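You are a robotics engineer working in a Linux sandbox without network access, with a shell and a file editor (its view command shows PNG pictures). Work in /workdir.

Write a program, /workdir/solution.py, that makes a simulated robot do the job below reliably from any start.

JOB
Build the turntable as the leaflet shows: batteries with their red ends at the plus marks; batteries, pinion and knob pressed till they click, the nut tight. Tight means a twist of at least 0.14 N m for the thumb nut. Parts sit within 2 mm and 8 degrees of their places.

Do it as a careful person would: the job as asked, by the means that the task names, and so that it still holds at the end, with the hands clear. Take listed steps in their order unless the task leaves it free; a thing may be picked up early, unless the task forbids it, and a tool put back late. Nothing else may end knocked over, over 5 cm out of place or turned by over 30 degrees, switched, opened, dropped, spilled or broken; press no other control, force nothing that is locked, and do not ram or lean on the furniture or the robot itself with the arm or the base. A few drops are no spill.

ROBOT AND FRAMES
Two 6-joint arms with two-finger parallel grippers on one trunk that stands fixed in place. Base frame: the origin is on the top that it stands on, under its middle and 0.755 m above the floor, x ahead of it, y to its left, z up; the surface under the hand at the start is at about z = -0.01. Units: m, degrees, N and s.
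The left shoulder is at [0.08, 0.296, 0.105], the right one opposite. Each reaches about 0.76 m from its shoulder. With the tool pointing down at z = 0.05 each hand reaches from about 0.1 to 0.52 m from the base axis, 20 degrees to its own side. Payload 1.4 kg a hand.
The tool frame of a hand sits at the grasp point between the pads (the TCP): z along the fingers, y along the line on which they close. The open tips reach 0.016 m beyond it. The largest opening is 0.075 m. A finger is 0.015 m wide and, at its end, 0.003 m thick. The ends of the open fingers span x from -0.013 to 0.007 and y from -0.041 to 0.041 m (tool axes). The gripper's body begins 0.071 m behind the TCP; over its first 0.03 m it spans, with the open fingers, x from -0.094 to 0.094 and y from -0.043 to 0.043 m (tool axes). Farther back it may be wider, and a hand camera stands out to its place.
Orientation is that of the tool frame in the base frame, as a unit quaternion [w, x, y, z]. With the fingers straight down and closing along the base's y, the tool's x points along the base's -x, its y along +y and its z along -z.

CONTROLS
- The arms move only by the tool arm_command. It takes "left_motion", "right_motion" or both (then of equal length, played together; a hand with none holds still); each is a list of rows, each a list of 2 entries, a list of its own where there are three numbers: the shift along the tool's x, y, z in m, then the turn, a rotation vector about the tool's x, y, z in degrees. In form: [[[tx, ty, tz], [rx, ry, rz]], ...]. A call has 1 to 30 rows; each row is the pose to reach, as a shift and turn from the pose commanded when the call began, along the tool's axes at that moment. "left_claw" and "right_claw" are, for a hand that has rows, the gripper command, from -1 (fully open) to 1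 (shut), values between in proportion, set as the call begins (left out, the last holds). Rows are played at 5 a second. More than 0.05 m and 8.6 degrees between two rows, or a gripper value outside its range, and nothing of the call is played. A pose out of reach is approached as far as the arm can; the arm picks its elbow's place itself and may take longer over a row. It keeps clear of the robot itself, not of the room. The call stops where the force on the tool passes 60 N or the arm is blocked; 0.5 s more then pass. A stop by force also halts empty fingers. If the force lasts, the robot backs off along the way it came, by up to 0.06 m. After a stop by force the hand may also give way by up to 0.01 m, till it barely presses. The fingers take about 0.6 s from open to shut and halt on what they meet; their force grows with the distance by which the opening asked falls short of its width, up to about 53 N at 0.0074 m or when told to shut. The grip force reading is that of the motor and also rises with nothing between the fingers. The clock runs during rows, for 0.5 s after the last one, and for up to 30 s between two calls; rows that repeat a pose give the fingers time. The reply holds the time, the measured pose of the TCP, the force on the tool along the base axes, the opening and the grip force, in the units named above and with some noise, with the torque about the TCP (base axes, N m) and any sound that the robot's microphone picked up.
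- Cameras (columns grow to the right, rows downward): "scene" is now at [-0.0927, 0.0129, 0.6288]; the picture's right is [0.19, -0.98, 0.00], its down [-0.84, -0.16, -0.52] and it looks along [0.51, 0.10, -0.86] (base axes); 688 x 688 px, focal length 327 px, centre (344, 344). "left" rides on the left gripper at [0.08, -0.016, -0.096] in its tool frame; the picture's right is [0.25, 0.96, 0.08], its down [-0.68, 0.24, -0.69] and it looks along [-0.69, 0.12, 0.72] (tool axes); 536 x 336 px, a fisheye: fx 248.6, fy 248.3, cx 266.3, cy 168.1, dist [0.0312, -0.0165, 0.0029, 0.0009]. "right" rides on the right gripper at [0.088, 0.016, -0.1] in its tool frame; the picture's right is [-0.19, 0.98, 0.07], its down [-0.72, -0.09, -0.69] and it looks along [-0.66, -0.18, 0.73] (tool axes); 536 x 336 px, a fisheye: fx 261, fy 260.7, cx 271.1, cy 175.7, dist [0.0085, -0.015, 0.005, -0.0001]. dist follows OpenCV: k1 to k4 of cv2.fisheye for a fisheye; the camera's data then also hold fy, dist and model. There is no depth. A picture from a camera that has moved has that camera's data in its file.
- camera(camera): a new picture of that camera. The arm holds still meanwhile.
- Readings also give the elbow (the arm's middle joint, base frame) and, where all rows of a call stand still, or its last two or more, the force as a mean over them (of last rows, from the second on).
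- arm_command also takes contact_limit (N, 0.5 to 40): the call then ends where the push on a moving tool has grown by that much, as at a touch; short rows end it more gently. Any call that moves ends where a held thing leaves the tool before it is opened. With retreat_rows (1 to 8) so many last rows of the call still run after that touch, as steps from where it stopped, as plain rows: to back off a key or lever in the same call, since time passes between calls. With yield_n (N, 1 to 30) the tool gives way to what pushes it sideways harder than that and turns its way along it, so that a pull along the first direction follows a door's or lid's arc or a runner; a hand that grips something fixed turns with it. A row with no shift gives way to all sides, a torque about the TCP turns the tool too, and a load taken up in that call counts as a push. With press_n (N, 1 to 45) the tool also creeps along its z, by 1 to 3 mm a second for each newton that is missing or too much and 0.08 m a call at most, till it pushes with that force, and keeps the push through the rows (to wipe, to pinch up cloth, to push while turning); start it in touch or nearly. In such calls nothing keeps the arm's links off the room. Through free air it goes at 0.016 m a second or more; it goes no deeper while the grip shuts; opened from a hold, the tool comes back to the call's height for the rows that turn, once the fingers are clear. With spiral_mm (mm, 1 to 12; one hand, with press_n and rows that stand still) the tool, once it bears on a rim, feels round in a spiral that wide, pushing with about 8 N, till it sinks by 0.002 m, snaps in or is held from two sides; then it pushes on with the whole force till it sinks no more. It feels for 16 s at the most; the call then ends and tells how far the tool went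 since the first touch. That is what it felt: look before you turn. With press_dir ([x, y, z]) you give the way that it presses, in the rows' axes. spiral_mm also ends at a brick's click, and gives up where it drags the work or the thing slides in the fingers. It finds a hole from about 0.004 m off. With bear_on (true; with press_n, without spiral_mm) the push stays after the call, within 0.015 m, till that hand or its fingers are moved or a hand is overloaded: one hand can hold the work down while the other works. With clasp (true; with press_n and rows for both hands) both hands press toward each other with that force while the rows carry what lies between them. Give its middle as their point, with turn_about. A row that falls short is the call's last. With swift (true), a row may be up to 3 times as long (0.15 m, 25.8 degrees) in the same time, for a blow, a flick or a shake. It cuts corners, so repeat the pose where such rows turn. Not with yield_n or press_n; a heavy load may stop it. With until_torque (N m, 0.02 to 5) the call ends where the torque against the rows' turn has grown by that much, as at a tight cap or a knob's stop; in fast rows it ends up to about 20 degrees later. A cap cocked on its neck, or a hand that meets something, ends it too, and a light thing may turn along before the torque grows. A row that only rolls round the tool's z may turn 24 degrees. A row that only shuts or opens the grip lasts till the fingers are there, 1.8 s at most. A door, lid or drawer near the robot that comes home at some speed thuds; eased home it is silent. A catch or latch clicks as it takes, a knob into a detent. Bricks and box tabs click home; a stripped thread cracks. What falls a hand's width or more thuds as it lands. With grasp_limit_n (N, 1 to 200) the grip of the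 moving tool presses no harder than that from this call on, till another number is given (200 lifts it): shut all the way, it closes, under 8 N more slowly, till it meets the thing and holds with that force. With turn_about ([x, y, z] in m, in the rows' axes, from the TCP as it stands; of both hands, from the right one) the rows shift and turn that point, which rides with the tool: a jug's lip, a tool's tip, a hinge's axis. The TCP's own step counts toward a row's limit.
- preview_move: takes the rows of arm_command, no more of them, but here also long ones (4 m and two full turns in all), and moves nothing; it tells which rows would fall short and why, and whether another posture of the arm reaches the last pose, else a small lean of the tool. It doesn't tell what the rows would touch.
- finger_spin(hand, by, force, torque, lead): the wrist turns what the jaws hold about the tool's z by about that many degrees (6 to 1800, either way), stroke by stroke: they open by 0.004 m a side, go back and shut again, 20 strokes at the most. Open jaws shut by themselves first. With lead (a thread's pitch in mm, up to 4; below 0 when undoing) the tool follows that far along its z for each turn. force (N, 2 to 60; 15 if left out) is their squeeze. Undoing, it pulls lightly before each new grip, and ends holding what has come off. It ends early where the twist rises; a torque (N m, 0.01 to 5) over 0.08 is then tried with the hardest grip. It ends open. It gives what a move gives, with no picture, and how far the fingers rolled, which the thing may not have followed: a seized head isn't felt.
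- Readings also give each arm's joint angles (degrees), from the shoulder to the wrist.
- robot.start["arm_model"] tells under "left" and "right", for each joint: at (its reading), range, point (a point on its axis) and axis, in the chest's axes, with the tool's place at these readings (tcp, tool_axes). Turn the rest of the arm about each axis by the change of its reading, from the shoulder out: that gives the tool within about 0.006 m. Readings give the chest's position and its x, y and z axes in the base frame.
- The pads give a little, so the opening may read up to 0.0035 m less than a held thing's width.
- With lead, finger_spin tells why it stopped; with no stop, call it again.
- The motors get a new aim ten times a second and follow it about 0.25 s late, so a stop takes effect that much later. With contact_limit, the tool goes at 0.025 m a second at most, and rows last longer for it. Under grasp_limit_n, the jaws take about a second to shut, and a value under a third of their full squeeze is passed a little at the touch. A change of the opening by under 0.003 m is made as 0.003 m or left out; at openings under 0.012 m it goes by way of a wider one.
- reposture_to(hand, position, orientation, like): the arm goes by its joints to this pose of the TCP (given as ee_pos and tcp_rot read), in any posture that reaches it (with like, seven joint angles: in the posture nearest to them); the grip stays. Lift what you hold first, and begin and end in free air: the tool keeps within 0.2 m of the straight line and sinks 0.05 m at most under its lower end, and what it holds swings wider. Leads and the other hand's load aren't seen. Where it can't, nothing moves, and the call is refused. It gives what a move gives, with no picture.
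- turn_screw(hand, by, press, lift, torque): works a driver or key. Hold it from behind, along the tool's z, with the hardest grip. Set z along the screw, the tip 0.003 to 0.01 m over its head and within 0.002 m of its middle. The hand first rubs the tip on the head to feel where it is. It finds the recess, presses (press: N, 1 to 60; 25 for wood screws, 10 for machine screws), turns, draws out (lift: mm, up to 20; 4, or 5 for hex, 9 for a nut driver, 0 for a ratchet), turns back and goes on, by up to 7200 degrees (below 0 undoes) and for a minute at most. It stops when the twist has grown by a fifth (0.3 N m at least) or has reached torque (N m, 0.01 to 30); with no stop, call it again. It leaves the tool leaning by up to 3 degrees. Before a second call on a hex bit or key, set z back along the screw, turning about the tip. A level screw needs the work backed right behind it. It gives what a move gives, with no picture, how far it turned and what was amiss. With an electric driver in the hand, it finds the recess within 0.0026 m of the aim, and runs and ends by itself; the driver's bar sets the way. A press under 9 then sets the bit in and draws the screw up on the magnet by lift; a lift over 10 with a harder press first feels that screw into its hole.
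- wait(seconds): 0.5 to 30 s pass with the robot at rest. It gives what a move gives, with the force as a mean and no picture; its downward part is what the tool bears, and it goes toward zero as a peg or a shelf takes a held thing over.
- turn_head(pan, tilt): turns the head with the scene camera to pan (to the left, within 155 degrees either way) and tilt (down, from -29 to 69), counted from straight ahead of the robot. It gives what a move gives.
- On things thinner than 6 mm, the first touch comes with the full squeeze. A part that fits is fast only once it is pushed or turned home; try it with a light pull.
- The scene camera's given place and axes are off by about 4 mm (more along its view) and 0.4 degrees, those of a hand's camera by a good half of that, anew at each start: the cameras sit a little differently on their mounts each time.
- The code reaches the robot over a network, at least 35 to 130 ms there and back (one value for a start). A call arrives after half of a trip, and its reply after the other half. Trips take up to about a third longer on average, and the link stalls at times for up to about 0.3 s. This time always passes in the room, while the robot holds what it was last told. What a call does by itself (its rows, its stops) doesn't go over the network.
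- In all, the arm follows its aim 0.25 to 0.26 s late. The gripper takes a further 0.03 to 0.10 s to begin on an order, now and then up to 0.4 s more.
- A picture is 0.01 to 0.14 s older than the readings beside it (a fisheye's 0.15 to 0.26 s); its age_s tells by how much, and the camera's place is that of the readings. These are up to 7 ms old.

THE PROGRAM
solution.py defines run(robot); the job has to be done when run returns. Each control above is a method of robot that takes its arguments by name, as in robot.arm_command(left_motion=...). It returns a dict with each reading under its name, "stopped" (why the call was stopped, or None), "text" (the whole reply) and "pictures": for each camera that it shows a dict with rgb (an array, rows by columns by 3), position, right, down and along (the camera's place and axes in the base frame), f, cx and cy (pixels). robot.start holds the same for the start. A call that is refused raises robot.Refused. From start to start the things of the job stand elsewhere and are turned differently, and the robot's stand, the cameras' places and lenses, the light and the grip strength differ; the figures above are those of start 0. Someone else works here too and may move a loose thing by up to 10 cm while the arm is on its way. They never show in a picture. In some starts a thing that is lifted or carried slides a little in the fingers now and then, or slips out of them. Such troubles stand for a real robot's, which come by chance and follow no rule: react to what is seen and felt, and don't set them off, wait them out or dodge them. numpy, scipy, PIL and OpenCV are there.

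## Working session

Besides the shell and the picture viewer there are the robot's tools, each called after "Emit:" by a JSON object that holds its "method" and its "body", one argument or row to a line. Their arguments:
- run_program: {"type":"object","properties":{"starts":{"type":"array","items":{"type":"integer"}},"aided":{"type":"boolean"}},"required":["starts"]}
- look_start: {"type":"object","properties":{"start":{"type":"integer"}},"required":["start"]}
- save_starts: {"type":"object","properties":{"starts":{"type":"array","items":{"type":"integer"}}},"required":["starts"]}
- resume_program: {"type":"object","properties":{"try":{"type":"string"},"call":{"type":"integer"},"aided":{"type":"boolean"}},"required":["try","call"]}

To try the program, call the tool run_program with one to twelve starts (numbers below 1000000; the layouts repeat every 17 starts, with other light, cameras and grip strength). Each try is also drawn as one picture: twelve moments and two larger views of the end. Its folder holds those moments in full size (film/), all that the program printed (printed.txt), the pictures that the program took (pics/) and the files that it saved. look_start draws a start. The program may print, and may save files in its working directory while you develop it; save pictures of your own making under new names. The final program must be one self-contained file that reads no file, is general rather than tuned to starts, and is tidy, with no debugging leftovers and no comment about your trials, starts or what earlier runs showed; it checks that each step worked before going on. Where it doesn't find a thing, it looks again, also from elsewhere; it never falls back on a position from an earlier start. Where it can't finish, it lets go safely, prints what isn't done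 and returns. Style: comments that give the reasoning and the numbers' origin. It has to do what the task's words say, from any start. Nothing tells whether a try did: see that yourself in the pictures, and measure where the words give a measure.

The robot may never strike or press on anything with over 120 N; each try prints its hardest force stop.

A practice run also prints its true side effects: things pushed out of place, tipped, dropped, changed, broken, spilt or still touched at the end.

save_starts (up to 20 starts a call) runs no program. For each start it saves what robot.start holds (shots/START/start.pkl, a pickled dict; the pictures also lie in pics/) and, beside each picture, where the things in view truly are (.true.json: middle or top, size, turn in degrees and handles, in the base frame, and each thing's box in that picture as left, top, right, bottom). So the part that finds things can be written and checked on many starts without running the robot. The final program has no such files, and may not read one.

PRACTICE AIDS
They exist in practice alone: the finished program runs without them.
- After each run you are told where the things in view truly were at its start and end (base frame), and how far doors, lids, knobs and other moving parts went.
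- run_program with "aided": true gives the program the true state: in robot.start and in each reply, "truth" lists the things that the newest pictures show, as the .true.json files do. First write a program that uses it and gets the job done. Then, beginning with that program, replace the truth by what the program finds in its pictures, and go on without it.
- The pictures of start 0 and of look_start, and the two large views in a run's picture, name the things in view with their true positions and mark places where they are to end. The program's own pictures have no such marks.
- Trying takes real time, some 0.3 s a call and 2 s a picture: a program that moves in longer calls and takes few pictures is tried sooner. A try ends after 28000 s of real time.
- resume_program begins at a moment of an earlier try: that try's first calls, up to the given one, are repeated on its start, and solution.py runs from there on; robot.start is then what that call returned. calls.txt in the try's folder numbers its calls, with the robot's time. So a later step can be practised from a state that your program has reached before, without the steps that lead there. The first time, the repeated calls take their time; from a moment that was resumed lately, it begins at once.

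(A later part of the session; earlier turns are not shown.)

View /tmp/m0.png

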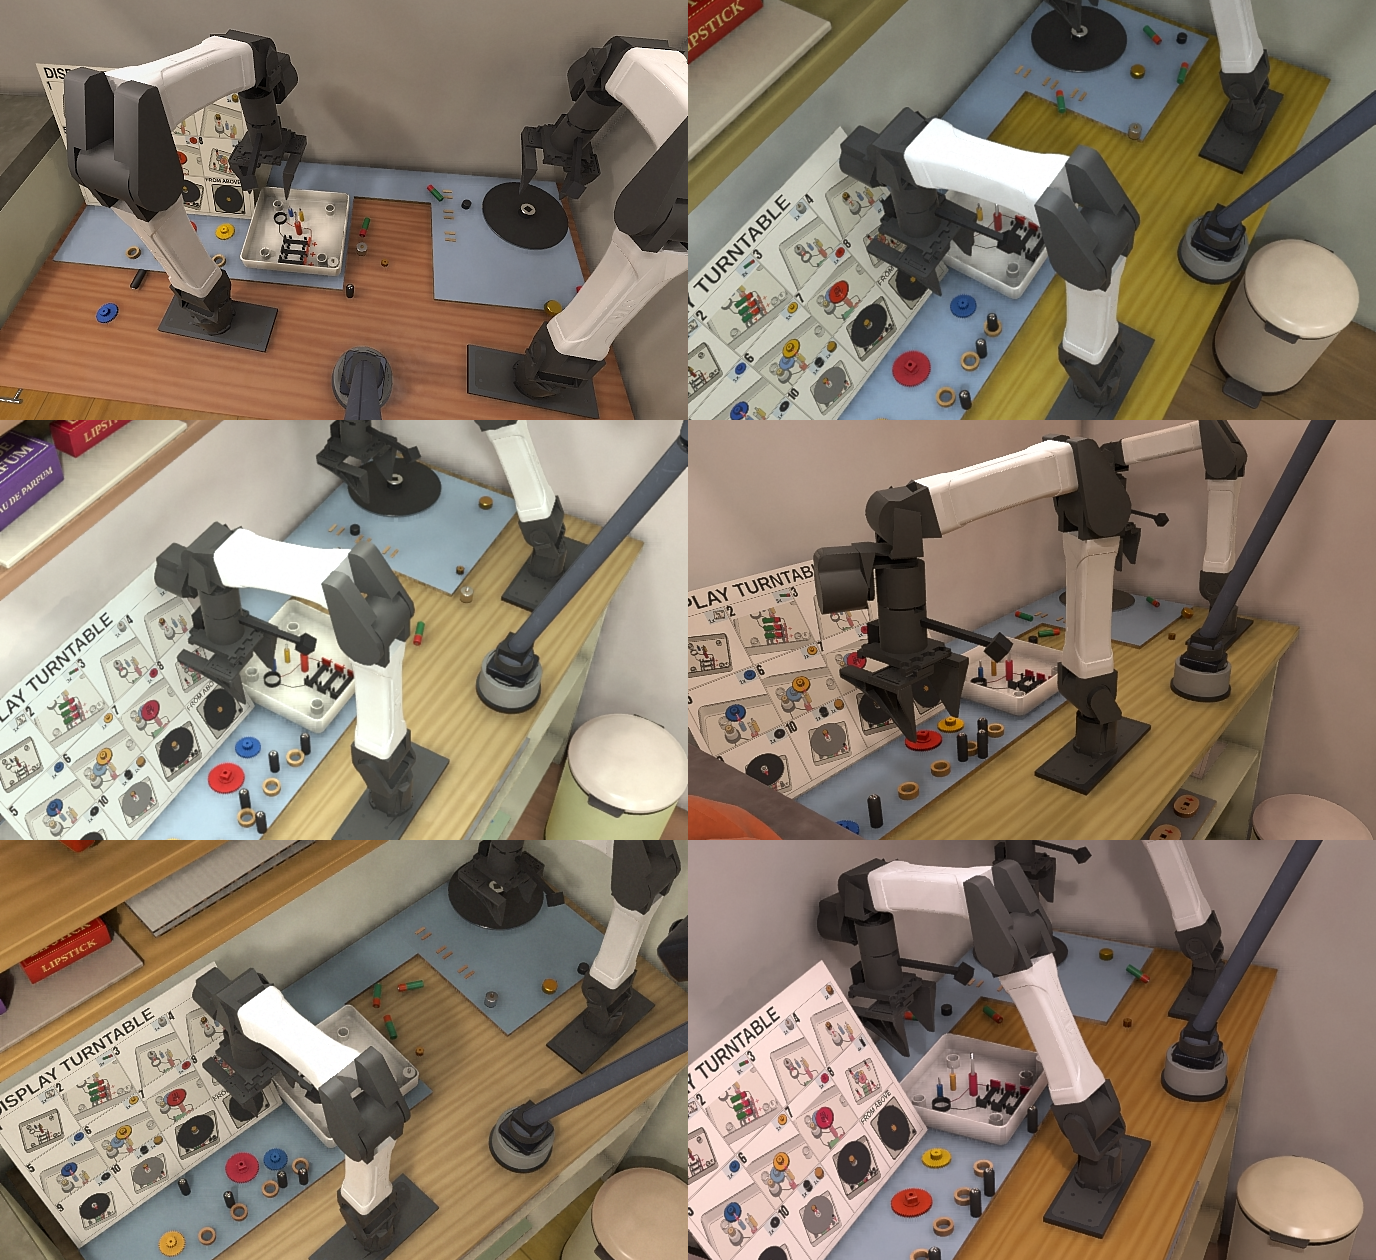

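View /tmp/m1.png

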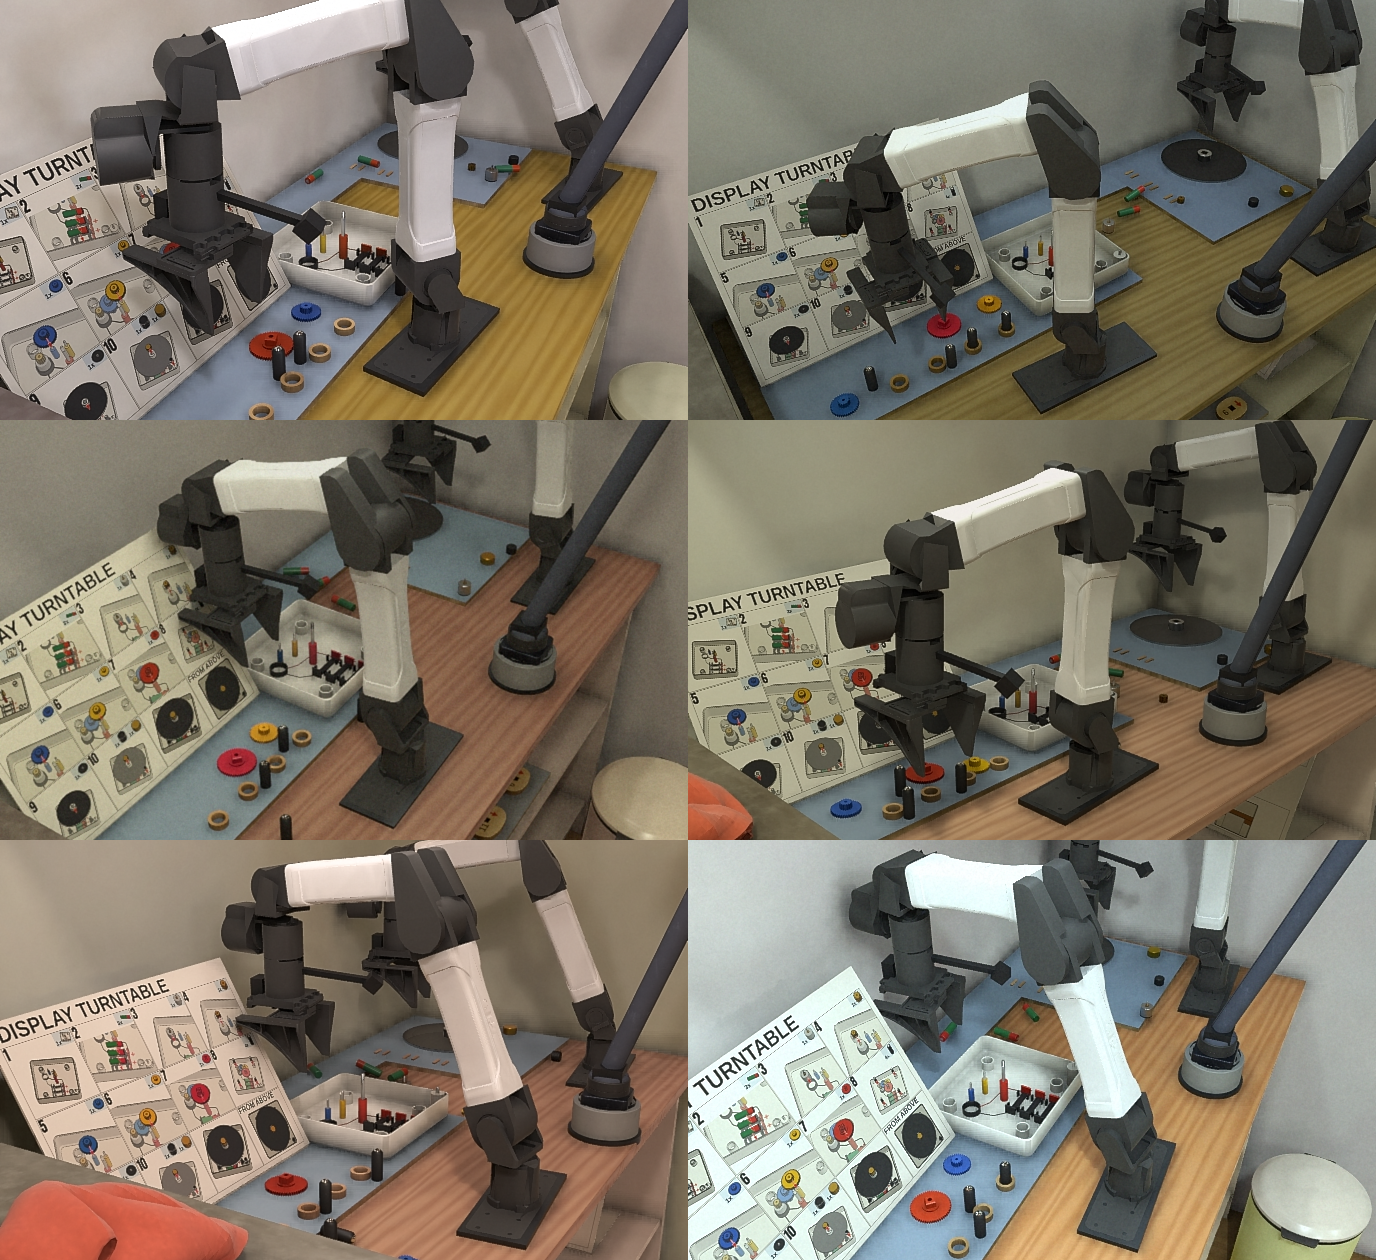

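```bash
cd /workdir; python3 -c "
import pickle,json,glob,numpy as np
np.set_printoptions(precision=3,suppress=True)
ss=[0,1,3,4,5,6,7,9,11,12,13,14,15]
allt={}
for s in ss:
    d=pickle.load(open(f'shots/{s}/start.pkl','rb'))
    p=d['pictures']['scene']
    print(s,p['position'],p['along'],p['f'],p['rgb'].shape,d.get('head pan, tilt'),d['left_ee_pos'],d['left_tcp_rot'],d['right_ee_pos'], d['chest position'], [k for k in p if k not in('position','along','right','down','f','cx','cy','rgb')])
    T={}
    for f in glob.glob(f'shots/{s}/pics/*.true.json'):
        for t in json.load(open(f))['things']:
            T[(t['name'],tuple(t['centre']))]=t
    for t in T.values(): allt.setdefault(t['name'],[]).append((s,t))
for n,l in allt.items():
    print(n)
    for s,t in l: print('  ',s,t['centre'],t['size'],t['yaw'],t['tilt'],t['foot_top_z'],{k:v for k,v in t.items() if k not in ('name','centre','size','yaw','tilt','foot_top_z','box')} or '')
"
```

```text
0 [-0.093  0.013  0.629] [ 0.507  0.097 -0.857] 326.8 (688, 688, 3) [10.8, 58.9] [0.2978, 0.2435, 0.1243] [-0.004, 0.0, 1.0, -0.002] [0.3985, -0.2967, 0.1271] [-0.0, 0.0001, 0.1048] ['age_s']
1 [-0.052  0.693  1.013] [ 0.267 -0.47  -0.841] 720.9 (688, 688, 3) None [0.304, 0.2973, 0.1311] [-0.006, -0.001, 1.0, -0.002] [0.3967, -0.2969, 0.1215] [-0.0001, -0.0, 0.1051] ['age_s']
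3 [-0.285  0.988  1.189] [ 0.344 -0.567 -0.748] 914.9 (688, 688, 3) None [0.3042, 0.2969, 0.1304] [-0.005, 0.0, 1.0, -0.003] [0.3867, -0.2212, 0.1216] [-0.0001, -0.0001, 0.105] ['age_s']
4 [-0.315  1.042  0.516] [ 0.503 -0.761 -0.411] 619.5 (688, 688, 3) None [0.165, 0.5398, 0.1353] [-0.001, -0.001, 1.0, 0.006] [0.3035, -0.297, 0.1251] [-0.0001, 0.0001, 0.105] ['age_s']
5 [-0.277  0.672  1.374] [ 0.364 -0.345 -0.865] 876.7 (688, 688, 3) None [0.3011, 0.2969, 0.1436] [-0.013, 0.0, 1.0, -0.002] [0.3035, -0.2968, 0.1259] [0.0, 0.0, 0.1049] ['age_s']
6 [-0.256  1.29   0.883] [ 0.323 -0.754 -0.572] 945.1 (688, 688, 3) None [0.3886, 0.2203, 0.1158] [-0.005, 0.0, 1.0, -0.002] [0.396, -0.2967, 0.1214] [-0.0001, -0.0, 0.1051] ['age_s']
7 [-0.287  1.005  0.564] [ 0.497 -0.726 -0.475] 725.8 (688, 688, 3) None [0.1858, 0.5388, 0.1402] [-0.001, 0.003, 1.0, 0.003] [0.398, -0.2961, 0.1209] [0.0002, -0.0, 0.105] ['age_s']
9 [-0.489  0.714  0.76 ] [ 0.68  -0.406 -0.61 ] 636.3 (688, 688, 3) None [0.1609, 0.5372, 0.1191] [0.001, 0.001, 1.0, 0.007] [0.3961, -0.2969, 0.122] [-0.0002, -0.0, 0.1051] ['age_s']
11 [-0.374  1.18   0.93 ] [ 0.414 -0.685 -0.6  ] 929.4 (688, 688, 3) None [0.3057, 0.2965, 0.1231] [-0.003, 0.0, 1.0, -0.003] [0.3037, -0.2961, 0.1255] [0.0, -0.0001, 0.1052] ['age_s']
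12 [-0.636  1.203  0.621] [ 0.618 -0.692 -0.373] 889.5 (688, 688, 3) None [0.0855, 0.5548, 0.1386] [-0.003, -0.003, 1.0, 0.007] [0.3034, -0.2974, 0.1255] [-0.0001, -0.0, 0.1051] ['age_s']
13 [-0.207  1.389  0.551] [ 0.396 -0.854 -0.337] 945.1 (688, 688, 3) None [0.3866, 0.2213, 0.134] [-0.01, 0.0, 1.0, 0.0] [0.3864, -0.2218, 0.122] [-0.0001, 0.0001, 0.1051] ['age_s']
14 [-0.08   1.008  0.754] [ 0.295 -0.718 -0.63 ] 700.4 (688, 688, 3) None [0.3866, 0.2227, 0.136] [-0.011, -0.002, 1.0, 0.005] [0.3037, -0.2969, 0.126] [0.0001, 0.0001, 0.105] ['age_s']
15 [-0.477  0.898  0.543] [ 0.664 -0.588 -0.462] 615.3 (688, 688, 3) None [0.161, 0.537, 0.1266] [0.0, 0.0, 1.0, 0.004] [0.3969, -0.2962, 0.1215] [0.0001, 0.0002, 0.1048] ['age_s']
motor
   0 [0.269, 0.044, 0.006] [0.024, 0.024, 0.032] 108.0 0 [-0.01, 0.022] 
   1 [0.222, -0.169, 0.017] [0.024, 0.024, 0.032] -23.0 0 [0.001, 0.033] 
   3 [0.158, -0.159, 0.006] [0.024, 0.024, 0.032] 79.0 0 [-0.01, 0.022] 
   4 [0.298, 0.048, 0.008] [0.024, 0.024, 0.032] -165.0 0 [-0.008, 0.024] 
   5 [0.234, -0.182, 0.019] [0.024, 0.024, 0.032] 41.0 0 [0.003, 0.035] 
   7 [0.215, -0.216, 0.018] [0.024, 0.024, 0.032] 179.0 0 [0.002, 0.034] 
   9 [0.332, 0.054, 0.01] [0.024, 0.024, 0.032] -10.0 0 [-0.006, 0.026] 
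   11 [0.18, -0.161, 0.02] [0.024, 0.024, 0.032] -18.0 0 [0.004, 0.036] 
   12 [0.232, 0.018, 0.008] [0.024, 0.024, 0.032] -53.0 0 [-0.008, 0.024] 
   13 [0.344, -0.035, 0.01] [0.024, 0.024, 0.032] -77.0 0 [-0.006, 0.026] 
   14 [0.153, -0.14, 0.018] [0.024, 0.024, 0.032] 164.0 0 [0.002, 0.034] 
   15 [0.298, 0.035, 0.01] [0.024, 0.024, 0.032] 68.0 0 [-0.006, 0.026] 
blue gear
   0 [0.03, 0.529, -0.003] [0.039, 0.039, 0.014] -86.0 0 [-0.01, 0.004] 
   1 [0.302, 0.289, 0.008] [0.039, 0.039, 0.014] 42.0 0 [0.001, 0.015] 
   3 [0.303, 0.336, 0.006] [0.039, 0.039, 0.014] -69.0 0 [-0.001, 0.013] 
   4 [0.224, 0.656, 0.008] [0.039, 0.039, 0.014] 106.0 0 [0.001, 0.015] 
   5 [0.269, 0.332, 0.01] [0.039, 0.039, 0.014] 159.0 0 [0.003, 0.017] 
   6 [0.259, 0.613, 0.007] [0.039, 0.039, 0.014] 42.0 0 [0.0, 0.014] 
   7 [0.228, 0.357, 0.009] [0.039, 0.039, 0.014] -160.0 0 [0.002, 0.016] 
   9 [0.172, 0.65, 0.01] [0.039, 0.039, 0.014] 82.0 0 [0.003, 0.017] 
   11 [0.262, 0.625, 0.011] [0.039, 0.039, 0.014] -67.0 0 [0.004, 0.018] 
   12 [0.25, 0.589, 0.008] [0.039, 0.039, 0.014] 155.0 0 [0.001, 0.015] 
   13 [0.128, 0.507, 0.001] [0.039, 0.039, 0.014] -66.0 0 [-0.006, 0.008] 
   14 [0.307, 0.362, 0.009] [0.039, 0.039, 0.014] 53.0 0 [0.002, 0.016] 
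   15 [0.072, 0.583, 0.001] [0.039, 0.039, 0.014] -70.0 0 [-0.006, 0.008] 
yellow gear
   0 [0.256, 0.361, 0.006] [0.041, 0.041, 0.014] 21.0 0 [-0.001, 0.013] 
   1 [0.295, 0.52, 0.008] [0.041, 0.041, 0.014] 59.0 0 [0.001, 0.015] 
   3 [0.29, 0.549, 0.006] [0.041, 0.041, 0.014] -67.0 0 [-0.001, 0.013] 
   4 [0.284, 0.378, 0.008] [0.041, 0.041, 0.014] 151.0 0 [0.001, 0.015] 
   5 [0.271, 0.554, 0.01] [0.041, 0.041, 0.014] -147.0 0 [0.003, 0.017] 
   6 [0.293, 0.357, 0.007] [0.041, 0.041, 0.014] -92.0 0 [0.0, 0.014] 
   7 [0.181, 0.617, 0.009] [0.041, 0.041, 0.014] -111.0 0 [0.002, 0.016] 
   9 [0.253, 0.368, 0.01] [0.041, 0.041, 0.014] -70.0 0 [0.003, 0.017] 
   11 [0.268, 0.348, 0.011] [0.041, 0.041, 0.014] 95.0 0 [0.004, 0.018] 
   12 [0.21, 0.385, 0.008] [0.041, 0.041, 0.014] -78.0 0 [0.001, 0.015] 
   13 [0.205, 0.004, 0.001] [0.041, 0.041, 0.014] 178.0 0 [-0.006, 0.008] 
   14 [0.286, 0.58, 0.009] [0.041, 0.041, 0.014] 109.0 0 [0.002, 0.016] 
   15 [0.236, 0.394, 0.01] [0.041, 0.041, 0.014] 74.0 0 [0.003, 0.017] 
red gear
   0 [0.24, 0.456, 0.008] [0.055, 0.055, 0.018] -11.0 0 [-0.001, 0.017] 
   1 [0.312, 0.416, 0.01] [0.055, 0.055, 0.018] 83.0 0 [0.001, 0.019] 
   3 [0.298, 0.402, 0.008] [0.055, 0.055, 0.018] 101.0 0 [-0.001, 0.017] 
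   4 [0.289, 0.438, 0.01] [0.055, 0.055, 0.018] -70.0 0 [0.001, 0.019] 
   5 [0.296, 0.383, 0.011] [0.055, 0.055, 0.018] -20.0 0 [0.003, 0.02] 
   6 [0.279, 0.456, 0.009] [0.055, 0.055, 0.018] 46.0 0 [0.0, 0.017] 
   7 [0.218, 0.444, 0.01] [0.055, 0.055, 0.018] 118.0 0 [0.002, 0.019] 
   9 [0.246, 0.456, 0.011] [0.055, 0.055, 0.018] 31.0 0 [0.003, 0.02] 
   11 [0.265, 0.42, 0.013] [0.055, 0.055, 0.018] -42.0 0 [0.004, 0.022] 
   12 [0.248, 0.45, 0.01] [0.055, 0.055, 0.018] -14.0 0 [0.001, 0.018] 
   13 [0.345, 0.389, 0.011] [0.055, 0.055, 0.018] 173.0 0 [0.003, 0.02] 
   14 [0.303, 0.449, 0.01] [0.055, 0.055, 0.018] 132.0 0 [0.002, 0.019] 
   15 [0.243, 0.458, 0.012] [0.055, 0.055, 0.018] 129.0 0 [0.003, 0.021] 
ball post
   0 [0.162, 0.052, 0.013] [0.016, 0.016, 0.046] 113.0 0 [-0.01, 0.036] 
   0 [0.177, 0.381, 0.022] [0.016, 0.016, 0.046] 61.0 0 [-0.001, 0.045] 
   0 [0.191, 0.437, 0.022] [0.016, 0.016, 0.046] 87.0 0 [-0.001, 0.045] 
   0 [0.108, 0.501, -0.002] [0.016, 0.016, 0.046] -89.0 90 [-0.013, 0.009] 
   1 [0.241, 0.299, 0.024] [0.016, 0.016, 0.046] -21.0 0 [0.001, 0.047] 
   1 [0.234, 0.343, 0.024] [0.016, 0.016, 0.046] 42.0 0 [0.001, 0.047] 
   1 [0.211, 0.423, 0.024] [0.016, 0.016, 0.046] -79.0 0 [0.001, 0.047] 
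   1 [0.16, 0.507, 0.015] [0.016, 0.016, 0.046] 77.0 0 [-0.008, 0.038] 
   3 [0.243, 0.348, 0.022] [0.016, 0.016, 0.046] 74.0 0 [-0.001, 0.045] 
   3 [0.22, 0.294, 0.022] [0.016, 0.016, 0.046] -37.0 0 [-0.001, 0.045] 
   3 [0.242, 0.428, 0.022] [0.016, 0.016, 0.046] 138.0 0 [-0.001, 0.045] 
   3 [0.198, 0.448, 0.022] [0.016, 0.016, 0.046] -27.0 0 [-0.001, 0.045] 
   4 [0.209, 0.39, 0.024] [0.016, 0.016, 0.046] -82.0 0 [0.001, 0.047] 
   4 [0.186, 0.419, 0.024] [0.016, 0.016, 0.046] 13.0 0 [0.001, 0.047] 
   4 [0.206, 0.443, 0.024] [0.016, 0.016, 0.046] 46.0 0 [0.001, 0.047] 
   4 [0.201, 0.62, 0.024] [0.016, 0.016, 0.046] -111.0 0 [0.001, 0.047] 
   5 [0.206, 0.323, 0.025] [0.016, 0.016, 0.046] 130.0 0 [0.003, 0.048] 
   5 [0.226, 0.352, 0.025] [0.016, 0.016, 0.046] -165.0 0 [0.003, 0.048] 
   5 [0.259, 0.44, 0.025] [0.016, 0.016, 0.046] 140.0 0 [0.003, 0.048] 
   5 [0.328, 0.48, 0.025] [0.016, 0.016, 0.046] 90.0 0 [0.003, 0.048] 
   6 [0.191, 0.237, 0.023] [0.016, 0.016, 0.046] 133.0 0 [0.0, 0.046] 
   6 [0.188, 0.439, 0.023] [0.016, 0.016, 0.046] -144.0 0 [0.0, 0.046] 
   6 [0.189, 0.394, 0.023] [0.016, 0.016, 0.046] -131.0 0 [0.0, 0.046] 
   6 [0.186, 0.559, 0.023] [0.016, 0.016, 0.046] 111.0 0 [0.0, 0.046] 
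   7 [0.17, 0.446, 0.025] [0.016, 0.016, 0.046] -171.0 0 [0.002, 0.048] 
   7 [0.149, 0.238, 0.025] [0.016, 0.016, 0.046] 152.0 0 [0.002, 0.048] 
   7 [0.172, 0.485, 0.025] [0.016, 0.016, 0.046] -135.0 0 [0.002, 0.048] 
   7 [0.121, 0.629, 0.025] [0.016, 0.016, 0.046] -87.0 0 [0.002, 0.048] 
   9 [0.182, 0.372, 0.025] [0.016, 0.016, 0.046] 116.0 0 [0.003, 0.048] 
   9 [0.176, 0.437, 0.025] [0.016, 0.016, 0.046] 128.0 0 [0.003, 0.048] 
   9 [0.162, 0.481, 0.025] [0.016, 0.016, 0.046] 65.0 0 [0.003, 0.048] 
   9 [0.183, 0.603, 0.025] [0.016, 0.016, 0.046] -11.0 0 [0.003, 0.048] 
   11 [0.225, 0.36, 0.027] [0.016, 0.016, 0.046] -55.0 0 [0.004, 0.05] 
   11 [0.165, 0.234, 0.018] [0.016, 0.016, 0.046] 6.0 0 [-0.005, 0.041] 
   11 [0.204, 0.435, 0.027] [0.016, 0.016, 0.046] -119.0 0 [0.004, 0.05] 
   11 [0.128, 0.497, 0.018] [0.016, 0.016, 0.046] -37.0 0 [-0.005, 0.041] 
   12 [0.229, 0.511, 0.024] [0.016, 0.016, 0.046] 20.0 0 [0.001, 0.047] 
   12 [0.173, 0.447, 0.024] [0.016, 0.016, 0.046] 170.0 0 [0.001, 0.047] 
   12 [0.175, 0.542, 0.024] [0.016, 0.016, 0.046] 88.0 0 [0.001, 0.047] 
   13 [0.244, 0.319, 0.025] [0.016, 0.016, 0.046] -162.0 0 [0.003, 0.048] 
   13 [0.265, 0.433, 0.025] [0.016, 0.016, 0.046] -9.0 0 [0.003, 0.048] 
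   13 [0.226, 0.477, 0.001] [0.016, 0.016, 0.046] -97.0 90 [-0.01, 0.013] 
   13 [0.222, 0.509, 0.016] [0.016, 0.016, 0.046] 165.0 0 [-0.006, 0.039] 
   14 [0.224, 0.37, 0.025] [0.016, 0.016, 0.046] 99.0 0 [0.002, 0.047] 
   14 [0.251, 0.431, 0.025] [0.016, 0.016, 0.046] 46.0 0 [0.002, 0.047] 
   14 [0.219, 0.465, 0.025] [0.016, 0.016, 0.046] 19.0 0 [0.002, 0.047] 
   14 [0.138, 0.56, 0.016] [0.016, 0.016, 0.046] 92.0 0 [-0.007, 0.038] 
   15 [0.182, 0.376, 0.026] [0.016, 0.016, 0.046] 33.0 0 [0.003, 0.049] 
   15 [0.16, 0.412, 0.026] [0.016, 0.016, 0.046] 126.0 0 [0.003, 0.049] 
   15 [0.149, 0.451, 0.026] [0.016, 0.016, 0.046] 88.0 0 [0.003, 0.049] 
   15 [0.221, 0.578, 0.026] [0.016, 0.016, 0.046] 123.0 0 [0.003, 0.049] 
platter
   0 [0.436, -0.319, 0.01] [0.196, 0.196, 0.022] 137.0 0 [-0.001, 0.021] 
   1 [0.431, -0.347, 0.012] [0.196, 0.196, 0.022] 42.0 0 [0.001, 0.023] 
   3 [0.43, -0.371, 0.01] [0.196, 0.196, 0.022] -149.0 0 [-0.001, 0.021] 
   4 [0.395, -0.33, 0.012] [0.196, 0.196, 0.022] -42.0 0 [0.001, 0.023] 
   5 [0.41, -0.394, 0.014] [0.196, 0.196, 0.022] 140.0 0 [0.003, 0.025] 
   6 [0.448, -0.3, 0.011] [0.196, 0.196, 0.022] 122.0 0 [0.0, 0.022] 
   7 [0.413, -0.301, 0.013] [0.196, 0.196, 0.022] 82.0 0 [0.002, 0.024] 
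   9 [0.43, -0.292, 0.014] [0.196, 0.196, 0.022] 24.0 0 [0.003, 0.025] 
   11 [0.421, -0.343, 0.015] [0.196, 0.196, 0.022] 143.0 0 [0.004, 0.026] 
   12 [0.334, -0.337, 0.012] [0.196, 0.196, 0.022] -12.0 0 [0.001, 0.023] 
   13 [0.369, -0.355, 0.014] [0.196, 0.196, 0.022] 26.0 0 [0.003, 0.025] 
   14 [0.377, -0.33, 0.013] [0.196, 0.196, 0.022] -20.0 0 [0.002, 0.024] 
   15 [0.421, -0.283, 0.014] [0.196, 0.196, 0.022] 73.0 0 [0.003, 0.025] 
pinion
   0 [0.247, -0.011, -0.004] [0.013, 0.013, 0.012] -47.0 0 [-0.01, 0.002] 
   1 [0.35, -0.031, -0.002] [0.013, 0.013, 0.012] 134.0 0 [-0.008, 0.004] 
   3 [0.196, -0.208, 0.005] [0.013, 0.013, 0.012] 2.0 0 [-0.001, 0.011] 
   4 [0.139, -0.206, -0.002] [0.013, 0.013, 0.012] -98.0 0 [-0.008, 0.004] 
   5 [0.252, -0.007, 0.0] [0.013, 0.013, 0.012] -14.0 0 [-0.006, 0.006] 
   6 [0.16, -0.129, -0.003] [0.013, 0.013, 0.012] 19.0 0 [-0.009, 0.003] 
   7 [0.267, -0.24, 0.008] [0.013, 0.013, 0.012] -110.0 0 [0.002, 0.014] 
   9 [0.324, -0.13, 0.009] [0.013, 0.013, 0.012] -8.0 0 [0.003, 0.015] 
   11 [0.248, 0.02, 0.001] [0.013, 0.013, 0.012] 7.0 0 [-0.005, 0.007] 
   12 [0.153, -0.024, -0.002] [0.013, 0.013, 0.012] 144.0 0 [-0.008, 0.004] 
   13 [0.384, -0.019, 0.0] [0.013, 0.013, 0.012] -105.0 0 [-0.006, 0.006] 
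   14 [0.28, -0.067, -0.001] [0.013, 0.013, 0.012] 178.0 0 [-0.007, 0.005] 
   15 [0.188, -0.034, 0.0] [0.013, 0.013, 0.012] -94.0 0 [-0.006, 0.006] 
battery
   0 [0.458, -0.107, 0.006] [0.05, 0.014, 0.014] 42.0 0 [-0.001, 0.013] 
   0 [0.237, -0.413, 0.006] [0.05, 0.014, 0.014] -1.0 0 [-0.001, 0.013] 
   0 [0.33, 0.047, -0.003] [0.05, 0.014, 0.014] 174.0 0 [-0.01, 0.004] 
   1 [0.303, -0.424, 0.008] [0.05, 0.014, 0.014] 150.0 0 [0.001, 0.015] 
   1 [0.207, -0.356, 0.008] [0.05, 0.014, 0.014] -78.0 0 [0.001, 0.015] 
   1 [0.377, -0.17, 0.008] [0.05, 0.014, 0.014] -55.0 0 [0.001, 0.015] 
   3 [0.188, -0.03, -0.003] [0.05, 0.014, 0.014] 109.0 0 [-0.01, 0.005] 
   3 [0.378, -0.096, -0.003] [0.05, 0.014, 0.014] 170.0 0 [-0.01, 0.005] 
   3 [0.372, -0.033, -0.003] [0.05, 0.014, 0.014] -7.0 0 [-0.01, 0.005] 
   4 [0.26, -0.378, 0.009] [0.05, 0.014, 0.014] 140.0 0 [0.001, 0.016] 
   4 [0.472, -0.108, 0.009] [0.05, 0.014, 0.014] -10.0 0 [0.001, 0.016] 
   4 [0.376, -0.068, 0.0] [0.05, 0.014, 0.014] -127.0 0 [-0.008, 0.007] 
   5 [0.368, -0.1, 0.001] [0.05, 0.014, 0.014] 60.0 0 [-0.006, 0.008] 
   5 [0.328, -0.006, 0.001] [0.05, 0.014, 0.014] -29.0 0 [-0.006, 0.008] 
   5 [0.395, -0.037, 0.001] [0.05, 0.014, 0.014] 131.0 0 [-0.006, 0.008] 
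   6 [0.395, -0.056, -0.002] [0.05, 0.014, 0.014] 148.0 0 [-0.009, 0.005] 
   6 [0.194, -0.298, 0.006] [0.05, 0.014, 0.014] 172.0 21 [-0.01, 0.022] 
   6 [0.51, 0.019, 0.007] [0.05, 0.014, 0.014] 11.0 0 [0.0, 0.014] 
   7 [0.495, -0.018, 0.009] [0.05, 0.014, 0.014] 96.0 0 [0.002, 0.016] 
   7 [0.205, -0.27, 0.009] [0.05, 0.014, 0.014] -140.0 0 [0.002, 0.016] 
   7 [0.449, -0.143, 0.009] [0.05, 0.014, 0.014] 174.0 0 [0.002, 0.016] 
   9 [0.487, 0.024, 0.01] [0.05, 0.014, 0.014] 4.0 0 [0.003, 0.017] 
   9 [0.397, -0.064, 0.007] [0.05, 0.014, 0.014] -86.0 15 [-0.007, 0.02] 
   9 [0.357, -0.018, 0.001] [0.05, 0.014, 0.014] -98.0 0 [-0.006, 0.008] 
   11 [0.353, -0.021, 0.002] [0.05, 0.014, 0.014] -10.0 0 [-0.005, 0.009] 
   11 [0.478, -0.056, 0.011] [0.05, 0.014, 0.014] -147.0 0 [0.004, 0.018] 
   11 [0.42, -0.04, 0.011] [0.05, 0.014, 0.014] -111.0 0 [0.004, 0.018] 
   12 [0.438, -0.131, 0.008] [0.05, 0.014, 0.014] 113.0 0 [0.001, 0.015] 
   12 [0.297, -0.059, -0.001] [0.05, 0.014, 0.014] 17.0 0 [-0.008, 0.006] 
   12 [0.4, -0.035, 0.008] [0.05, 0.014, 0.014] 85.0 0 [0.001, 0.015] 
   13 [0.52, -0.041, 0.01] [0.05, 0.014, 0.014] -46.0 0 [0.003, 0.017] 
   13 [0.383, -0.105, 0.001] [0.05, 0.014, 0.014] -101.0 0 [-0.006, 0.008] 
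   13 [0.437, -0.096, 0.009] [0.05, 0.014, 0.014] 4.0 21 [-0.007, 0.025] 
   14 [0.477, 0.066, 0.009] [0.05, 0.014, 0.014] 91.0 0 [0.002, 0.016] 
   14 [0.364, -0.066, 0.0] [0.05, 0.014, 0.014] -42.0 0 [-0.007, 0.007] 
   14 [0.378, 0.02, 0.0] [0.05, 0.014, 0.014] 170.0 0 [-0.007, 0.007] 
   15 [0.459, 0.073, 0.01] [0.05, 0.014, 0.014] -25.0 0 [0.003, 0.018] 
   15 [0.162, 0.053, 0.001] [0.05, 0.014, 0.014] -78.0 0 [-0.006, 0.009] 
   15 [0.378, 0.009, 0.001] [0.05, 0.014, 0.014] -6.0 0 [-0.006, 0.009] 
thumb nut
   0 [0.204, -0.352, 0.007] [0.028, 0.028, 0.015] -64.0 0 [-0.001, 0.014] 
   1 [0.284, -0.314, 0.009] [0.028, 0.028, 0.015] 37.0 0 [0.001, 0.016] 
   3 [0.241, -0.414, 0.007] [0.028, 0.028, 0.015] -168.0 0 [-0.001, 0.014] 
   4 [0.161, -0.356, 0.005] [0.028, 0.028, 0.015] 166.0 26 [-0.009, 0.019] 
   5 [0.178, -0.287, 0.01] [0.028, 0.028, 0.015] -8.0 0 [0.003, 0.018] 
   6 [0.279, -0.349, 0.007] [0.028, 0.028, 0.015] 161.0 0 [0.0, 0.015] 
   7 [0.372, 0.066, 0.0] [0.028, 0.028, 0.015] -132.0 0 [-0.007, 0.008] 
   9 [0.231, -0.346, 0.01] [0.028, 0.028, 0.015] 97.0 0 [0.003, 0.018] 
   11 [0.189, -0.283, 0.012] [0.028, 0.028, 0.015] 87.0 0 [0.004, 0.019] 
   12 [0.119, -0.354, 0.008] [0.028, 0.028, 0.015] 0.0 0 [0.001, 0.016] 
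   13 [0.272, -0.438, 0.01] [0.028, 0.028, 0.015] -63.0 0 [0.003, 0.018] 
   14 [0.2, -0.378, 0.009] [0.028, 0.028, 0.015] -56.0 0 [0.002, 0.017] 
   15 [0.22, -0.346, 0.011] [0.028, 0.028, 0.015] -86.0 0 [0.003, 0.018] 
speed knob
   0 [0.435, -0.183, 0.007] [0.02, 0.02, 0.016] -17.0 0 [-0.001, 0.015] 
   1 [0.247, -0.445, 0.009] [0.02, 0.02, 0.016] -131.0 0 [0.001, 0.017] 
   3 [0.426, -0.205, 0.007] [0.02, 0.02, 0.016] -69.0 0 [-0.001, 0.015] 
   4 [0.381, -0.01, 0.0] [0.02, 0.02, 0.016] 85.0 0 [-0.008, 0.008] 
   5 [0.161, -0.367, 0.011] [0.02, 0.02, 0.016] 166.0 0 [0.003, 0.019] 
   6 [0.473, -0.023, 0.008] [0.02, 0.02, 0.016] 135.0 0 [0.0, 0.016] 
   7 [0.212, -0.317, 0.01] [0.02, 0.02, 0.016] -34.0 0 [0.002, 0.018] 
   9 [0.236, -0.252, 0.011] [0.02, 0.02, 0.016] -7.0 0 [0.003, 0.019] 
   11 [0.164, -0.339, 0.012] [0.02, 0.02, 0.016] -121.0 0 [0.004, 0.02] 
   12 [0.161, -0.237, 0.009] [0.02, 0.02, 0.016] 60.0 0 [0.001, 0.017] 
   13 [0.148, -0.321, 0.004] [0.02, 0.02, 0.016] 88.0 90 [-0.007, 0.014] 
   14 [0.159, -0.264, 0.01] [0.02, 0.02, 0.016] -146.0 0 [0.002, 0.018] 
   15 [0.251, 0.029, 0.002] [0.02, 0.02, 0.016] 50.0 0 [-0.006, 0.01] 
turntable housing
   0 [0.283, 0.191, 0.042] [0.21, 0.2, 0.086] -85.0 0 [-0.001, 0.085] 
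   1 [0.33, 0.136, 0.044] [0.21, 0.2, 0.086] -90.0 0 [0.001, 0.087] 
   3 [0.313, 0.152, 0.042] [0.21, 0.2, 0.086] -91.0 0 [-0.001, 0.085] 
   5 [0.307, 0.143, 0.045] [0.21, 0.2, 0.086] -94.0 0 [0.003, 0.088] 
   6 [0.312, 0.193, 0.043] [0.21, 0.2, 0.086] -89.0 0 [0.0, 0.086] 
   11 [0.298, 0.167, 0.047] [0.21, 0.2, 0.086] -92.0 0 [0.004, 0.09] 
   13 [0.341, 0.149, 0.045] [0.21, 0.2, 0.086] -96.0 0 [0.003, 0.088] 
turntable leaflet
   4 [0.425, 0.511, 0.134] [0.42, 0.193, 0.265] -90.0 0 [0.001, 0.267] 
   7 [0.358, 0.538, 0.134] [0.42, 0.193, 0.265] -84.0 0 [0.002, 0.267] 
   9 [0.383, 0.549, 0.135] [0.42, 0.193, 0.265] -84.0 0 [0.003, 0.268] 
   12 [0.406, 0.506, 0.133] [0.42, 0.193, 0.265] -93.0 0 [0.001, 0.266] 
   15 [0.384, 0.547, 0.136] [0.42, 0.193, 0.265] -86.0 0 [0.003, 0.269] 
blue backdrop board
   6 [0.363, 0.152, 0.0] [1.15, 0.35, 0.019] -89.0 0 [-0.009, 0.01] 
   14 [0.348, 0.154, 0.002] [1.15, 0.35, 0.019] -94.0 0 [-0.007, 0.012] 
pair of orange shortsTraceback (most recent call last):
  File "<string>", line 17, in <module>
    for s,t in l: print('  ',s,t['centre'],t['size'],t['yaw'],t['tilt'],t['foot_top_z'],{k:v for k,v in t.items() if k not in ('name','centre','size','yaw','tilt','foot_top_z','box')} or '')
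                                           ~^^^^^^^^
KeyError: 'size'
```

```bash
cd /workdir; python3 -c "
import cv2,numpy as np,json,glob
im=cv2.imread('shots/13/pics/000_scene.png')[200:490,0:320]
cv2.imwrite('/tmp/a.png',cv2.resize(im,None,fx=4,fy=4,interpolation=cv2.INTER_CUBIC))
names={}
for f in sorted(glob.glob('shots/*/pics/*.true.json')):
    for t in json.load(open(f))['things']:
        if t['name'] not in ('motor','blue gear','yellow gear','red gear','ball post','platter','pinion','battery','thumb nut','speed knob','turntable housing','turntable leaflet'): print(f,t)
import pickle
d=pickle.load(open('shots/1/start.pkl','rb')); print(d['text'])
"
```

```text
shots/12/pics/000_left.true.json {'name': 'pair of orange shorts', 'centre': [0.098, 0.955, 0.19], 'corners': [[0.01, 1.023, 0.181], [0.043, 0.839, 0.181], [0.18, 0.835, 0.168], [0.147, 1.07, 0.161]], 'top_z': 0.273, 'own_corners': [[0.057, 0.967, 0.158], [0.055, 0.848, 0.158], [0.163, 0.832, 0.161], [0.196, 0.972, 0.159]], 'lies_open': 0.18, 'neck': [0.116, 0.877, 0.158], 'box': [460, 186, 557, 318]}
shots/12/pics/000_right.true.json {'name': 'pair of orange shorts', 'centre': [0.098, 0.955, 0.19], 'corners': [[0.01, 1.023, 0.181], [0.043, 0.839, 0.181], [0.18, 0.835, 0.168], [0.147, 1.07, 0.161]], 'top_z': 0.273, 'own_corners': [[0.057, 0.967, 0.158], [0.055, 0.848, 0.158], [0.163, 0.832, 0.161], [0.196, 0.972, 0.159]], 'lies_open': 0.18, 'neck': [0.116, 0.877, 0.158]}
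shots/12/pics/000_scene.true.json {'name': 'pair of orange shorts', 'centre': [0.098, 0.955, 0.19], 'corners': [[0.01, 1.023, 0.181], [0.043, 0.839, 0.181], [0.18, 0.835, 0.168], [0.147, 1.07, 0.161]], 'top_z': 0.273, 'own_corners': [[0.057, 0.967, 0.158], [0.055, 0.848, 0.158], [0.163, 0.832, 0.161], [0.196, 0.972, 0.159]], 'lies_open': 0.18, 'neck': [0.116, 0.877, 0.158], 'box': [0, 452, 65, 604]}
shots/14/pics/000_left.true.json {'name': 'blue backdrop board', 'centre': [0.348, 0.154, 0.002], 'size': [1.15, 0.35, 0.019], 'yaw': -94.0, 'tilt': 0, 'foot_top_z': [-0.007, 0.012], 'box': [-51, -87, 581, 179]}
shots/14/pics/000_right.true.json {'name': 'blue backdrop board', 'centre': [0.348, 0.154, 0.002], 'size': [1.15, 0.35, 0.019], 'yaw': -94.0, 'tilt': 0, 'foot_top_z': [-0.007, 0.012], 'box': [-8, -90, 576, 196]}
shots/14/pics/000_scene.true.json {'name': 'blue backdrop board', 'centre': [0.348, 0.154, 0.002], 'size': [1.15, 0.35, 0.019], 'yaw': -94.0, 'tilt': 0, 'foot_top_z': [-0.007, 0.012], 'box': [79, 197, 500, 678]}
shots/6/pics/000_left.true.json {'name': 'blue backdrop board', 'centre': [0.363, 0.152, 0.0], 'size': [1.15, 0.35, 0.019], 'yaw': -89.0, 'tilt': 0, 'foot_top_z': [-0.009, 0.01], 'box': [-25, -71, 582, 194]}
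shots/6/pics/000_right.true.json {'name': 'blue backdrop board', 'centre': [0.363, 0.152, 0.0], 'size': [1.15, 0.35, 0.019], 'yaw': -89.0, 'tilt': 0, 'foot_top_z': [-0.009, 0.01], 'box': [-1, -92, 578, 179]}
shots/6/pics/000_scene.true.json {'name': 'blue backdrop board', 'centre': [0.363, 0.152, 0.0], 'size': [1.15, 0.35, 0.019], 'yaw': -89.0, 'tilt': 0, 'foot_top_z': [-0.009, 0.01], 'box': [112, 191, 466, 587]}
t: 0.0
left_ee_pos: [0.304, 0.2973, 0.1311]
left_tcp_rot: [-0.006, -0.001, 1.0, -0.002]
left_wrist_force: [0.9, 0.2, -0.1]
left_moment: [-0.01, 0.02, -0.02]
left_gripper_width: 0.075
left_gripper_force: 0.0
left_joint angles: [0.4, 4.1, 0.0, 99.1, 77.5, 89.8, 0.5]
left_elbow: [0.099, 0.3, 0.368]
right_ee_pos: [0.3967, -0.2969, 0.1215]
right_tcp_rot: [-0.014, 0.001, 1.0, 0.002]
right_wrist_force: [-0.2, 0.1, -0.5]
right_moment: [-0.01, 0.01, -0.01]
right_gripper_width: 0.075
right_gripper_force: 0.0
right_joint angles: [0.4, 26.0, 0.0, 73.7, 81.9, 89.8, 0.5]
right_elbow: [0.196, -0.299, 0.342]
chest position: [-0.0001, -0.0, 0.1051]
chest axes: [[1.0, 0.0, 0.0], [0.0, 1.0, 0.0], [0.0, 0.0, 1.0]]
```

View /tmp/a.png

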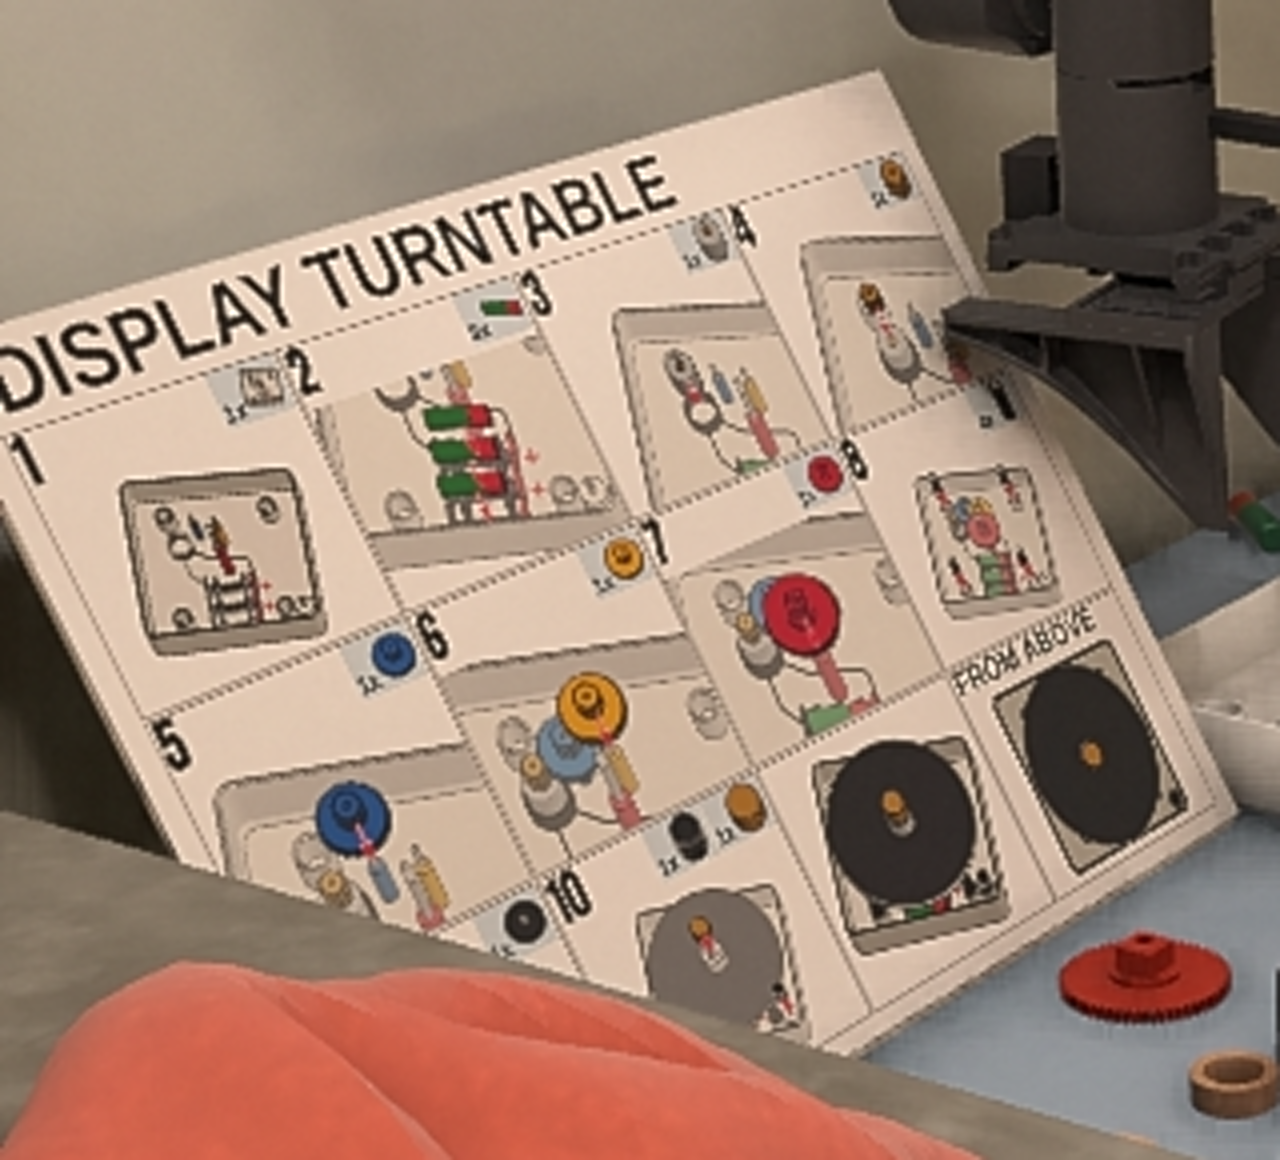

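Emit:
{"method": "look_start", "body": {
  "start": 13
}}

```text
t: 0.0
left_ee_pos: [0.3866, 0.2213, 0.134]
left_tcp_rot: [-0.01, 0.0, 1.0, 0.0]
left_wrist_force: [-0.5, -0.3, 0.2]
left_moment: [-0.03, 0.01, 0.0]
left_gripper_width: 0.0749
left_gripper_force: 0.1
left_joint angles: [11.9, 25.3, 0.0, 71.7, 84.0, 89.7, 11.9]
left_elbow: [0.19, 0.2729, 0.3439]
right_ee_pos: [0.3864, -0.2218, 0.122]
right_tcp_rot: [-0.014, 0.001, 1.0, -0.002]
right_wrist_force: [-0.2, 0.2, 0.3]
right_moment: [0.0, -0.01, 0.01]
right_gripper_width: 0.0749
right_gripper_force: 0.1
right_joint angles: [11.9, 25.5, 0.0, 74.2, 81.8, 89.9, 12.0]
right_elbow: [0.191, -0.272, 0.3429]
chest position: [-0.0001, 0.0001, 0.1051]
chest axes: [[1.0, 0.0, 0.0], [0.0, 1.0, 0.0], [0.0, 0.0, 1.0]]
pictures: runs/002_start13/pics/000_scene.png, runs/002_start13/pics/000_right.png, runs/002_start13/pics/000_left.png
```

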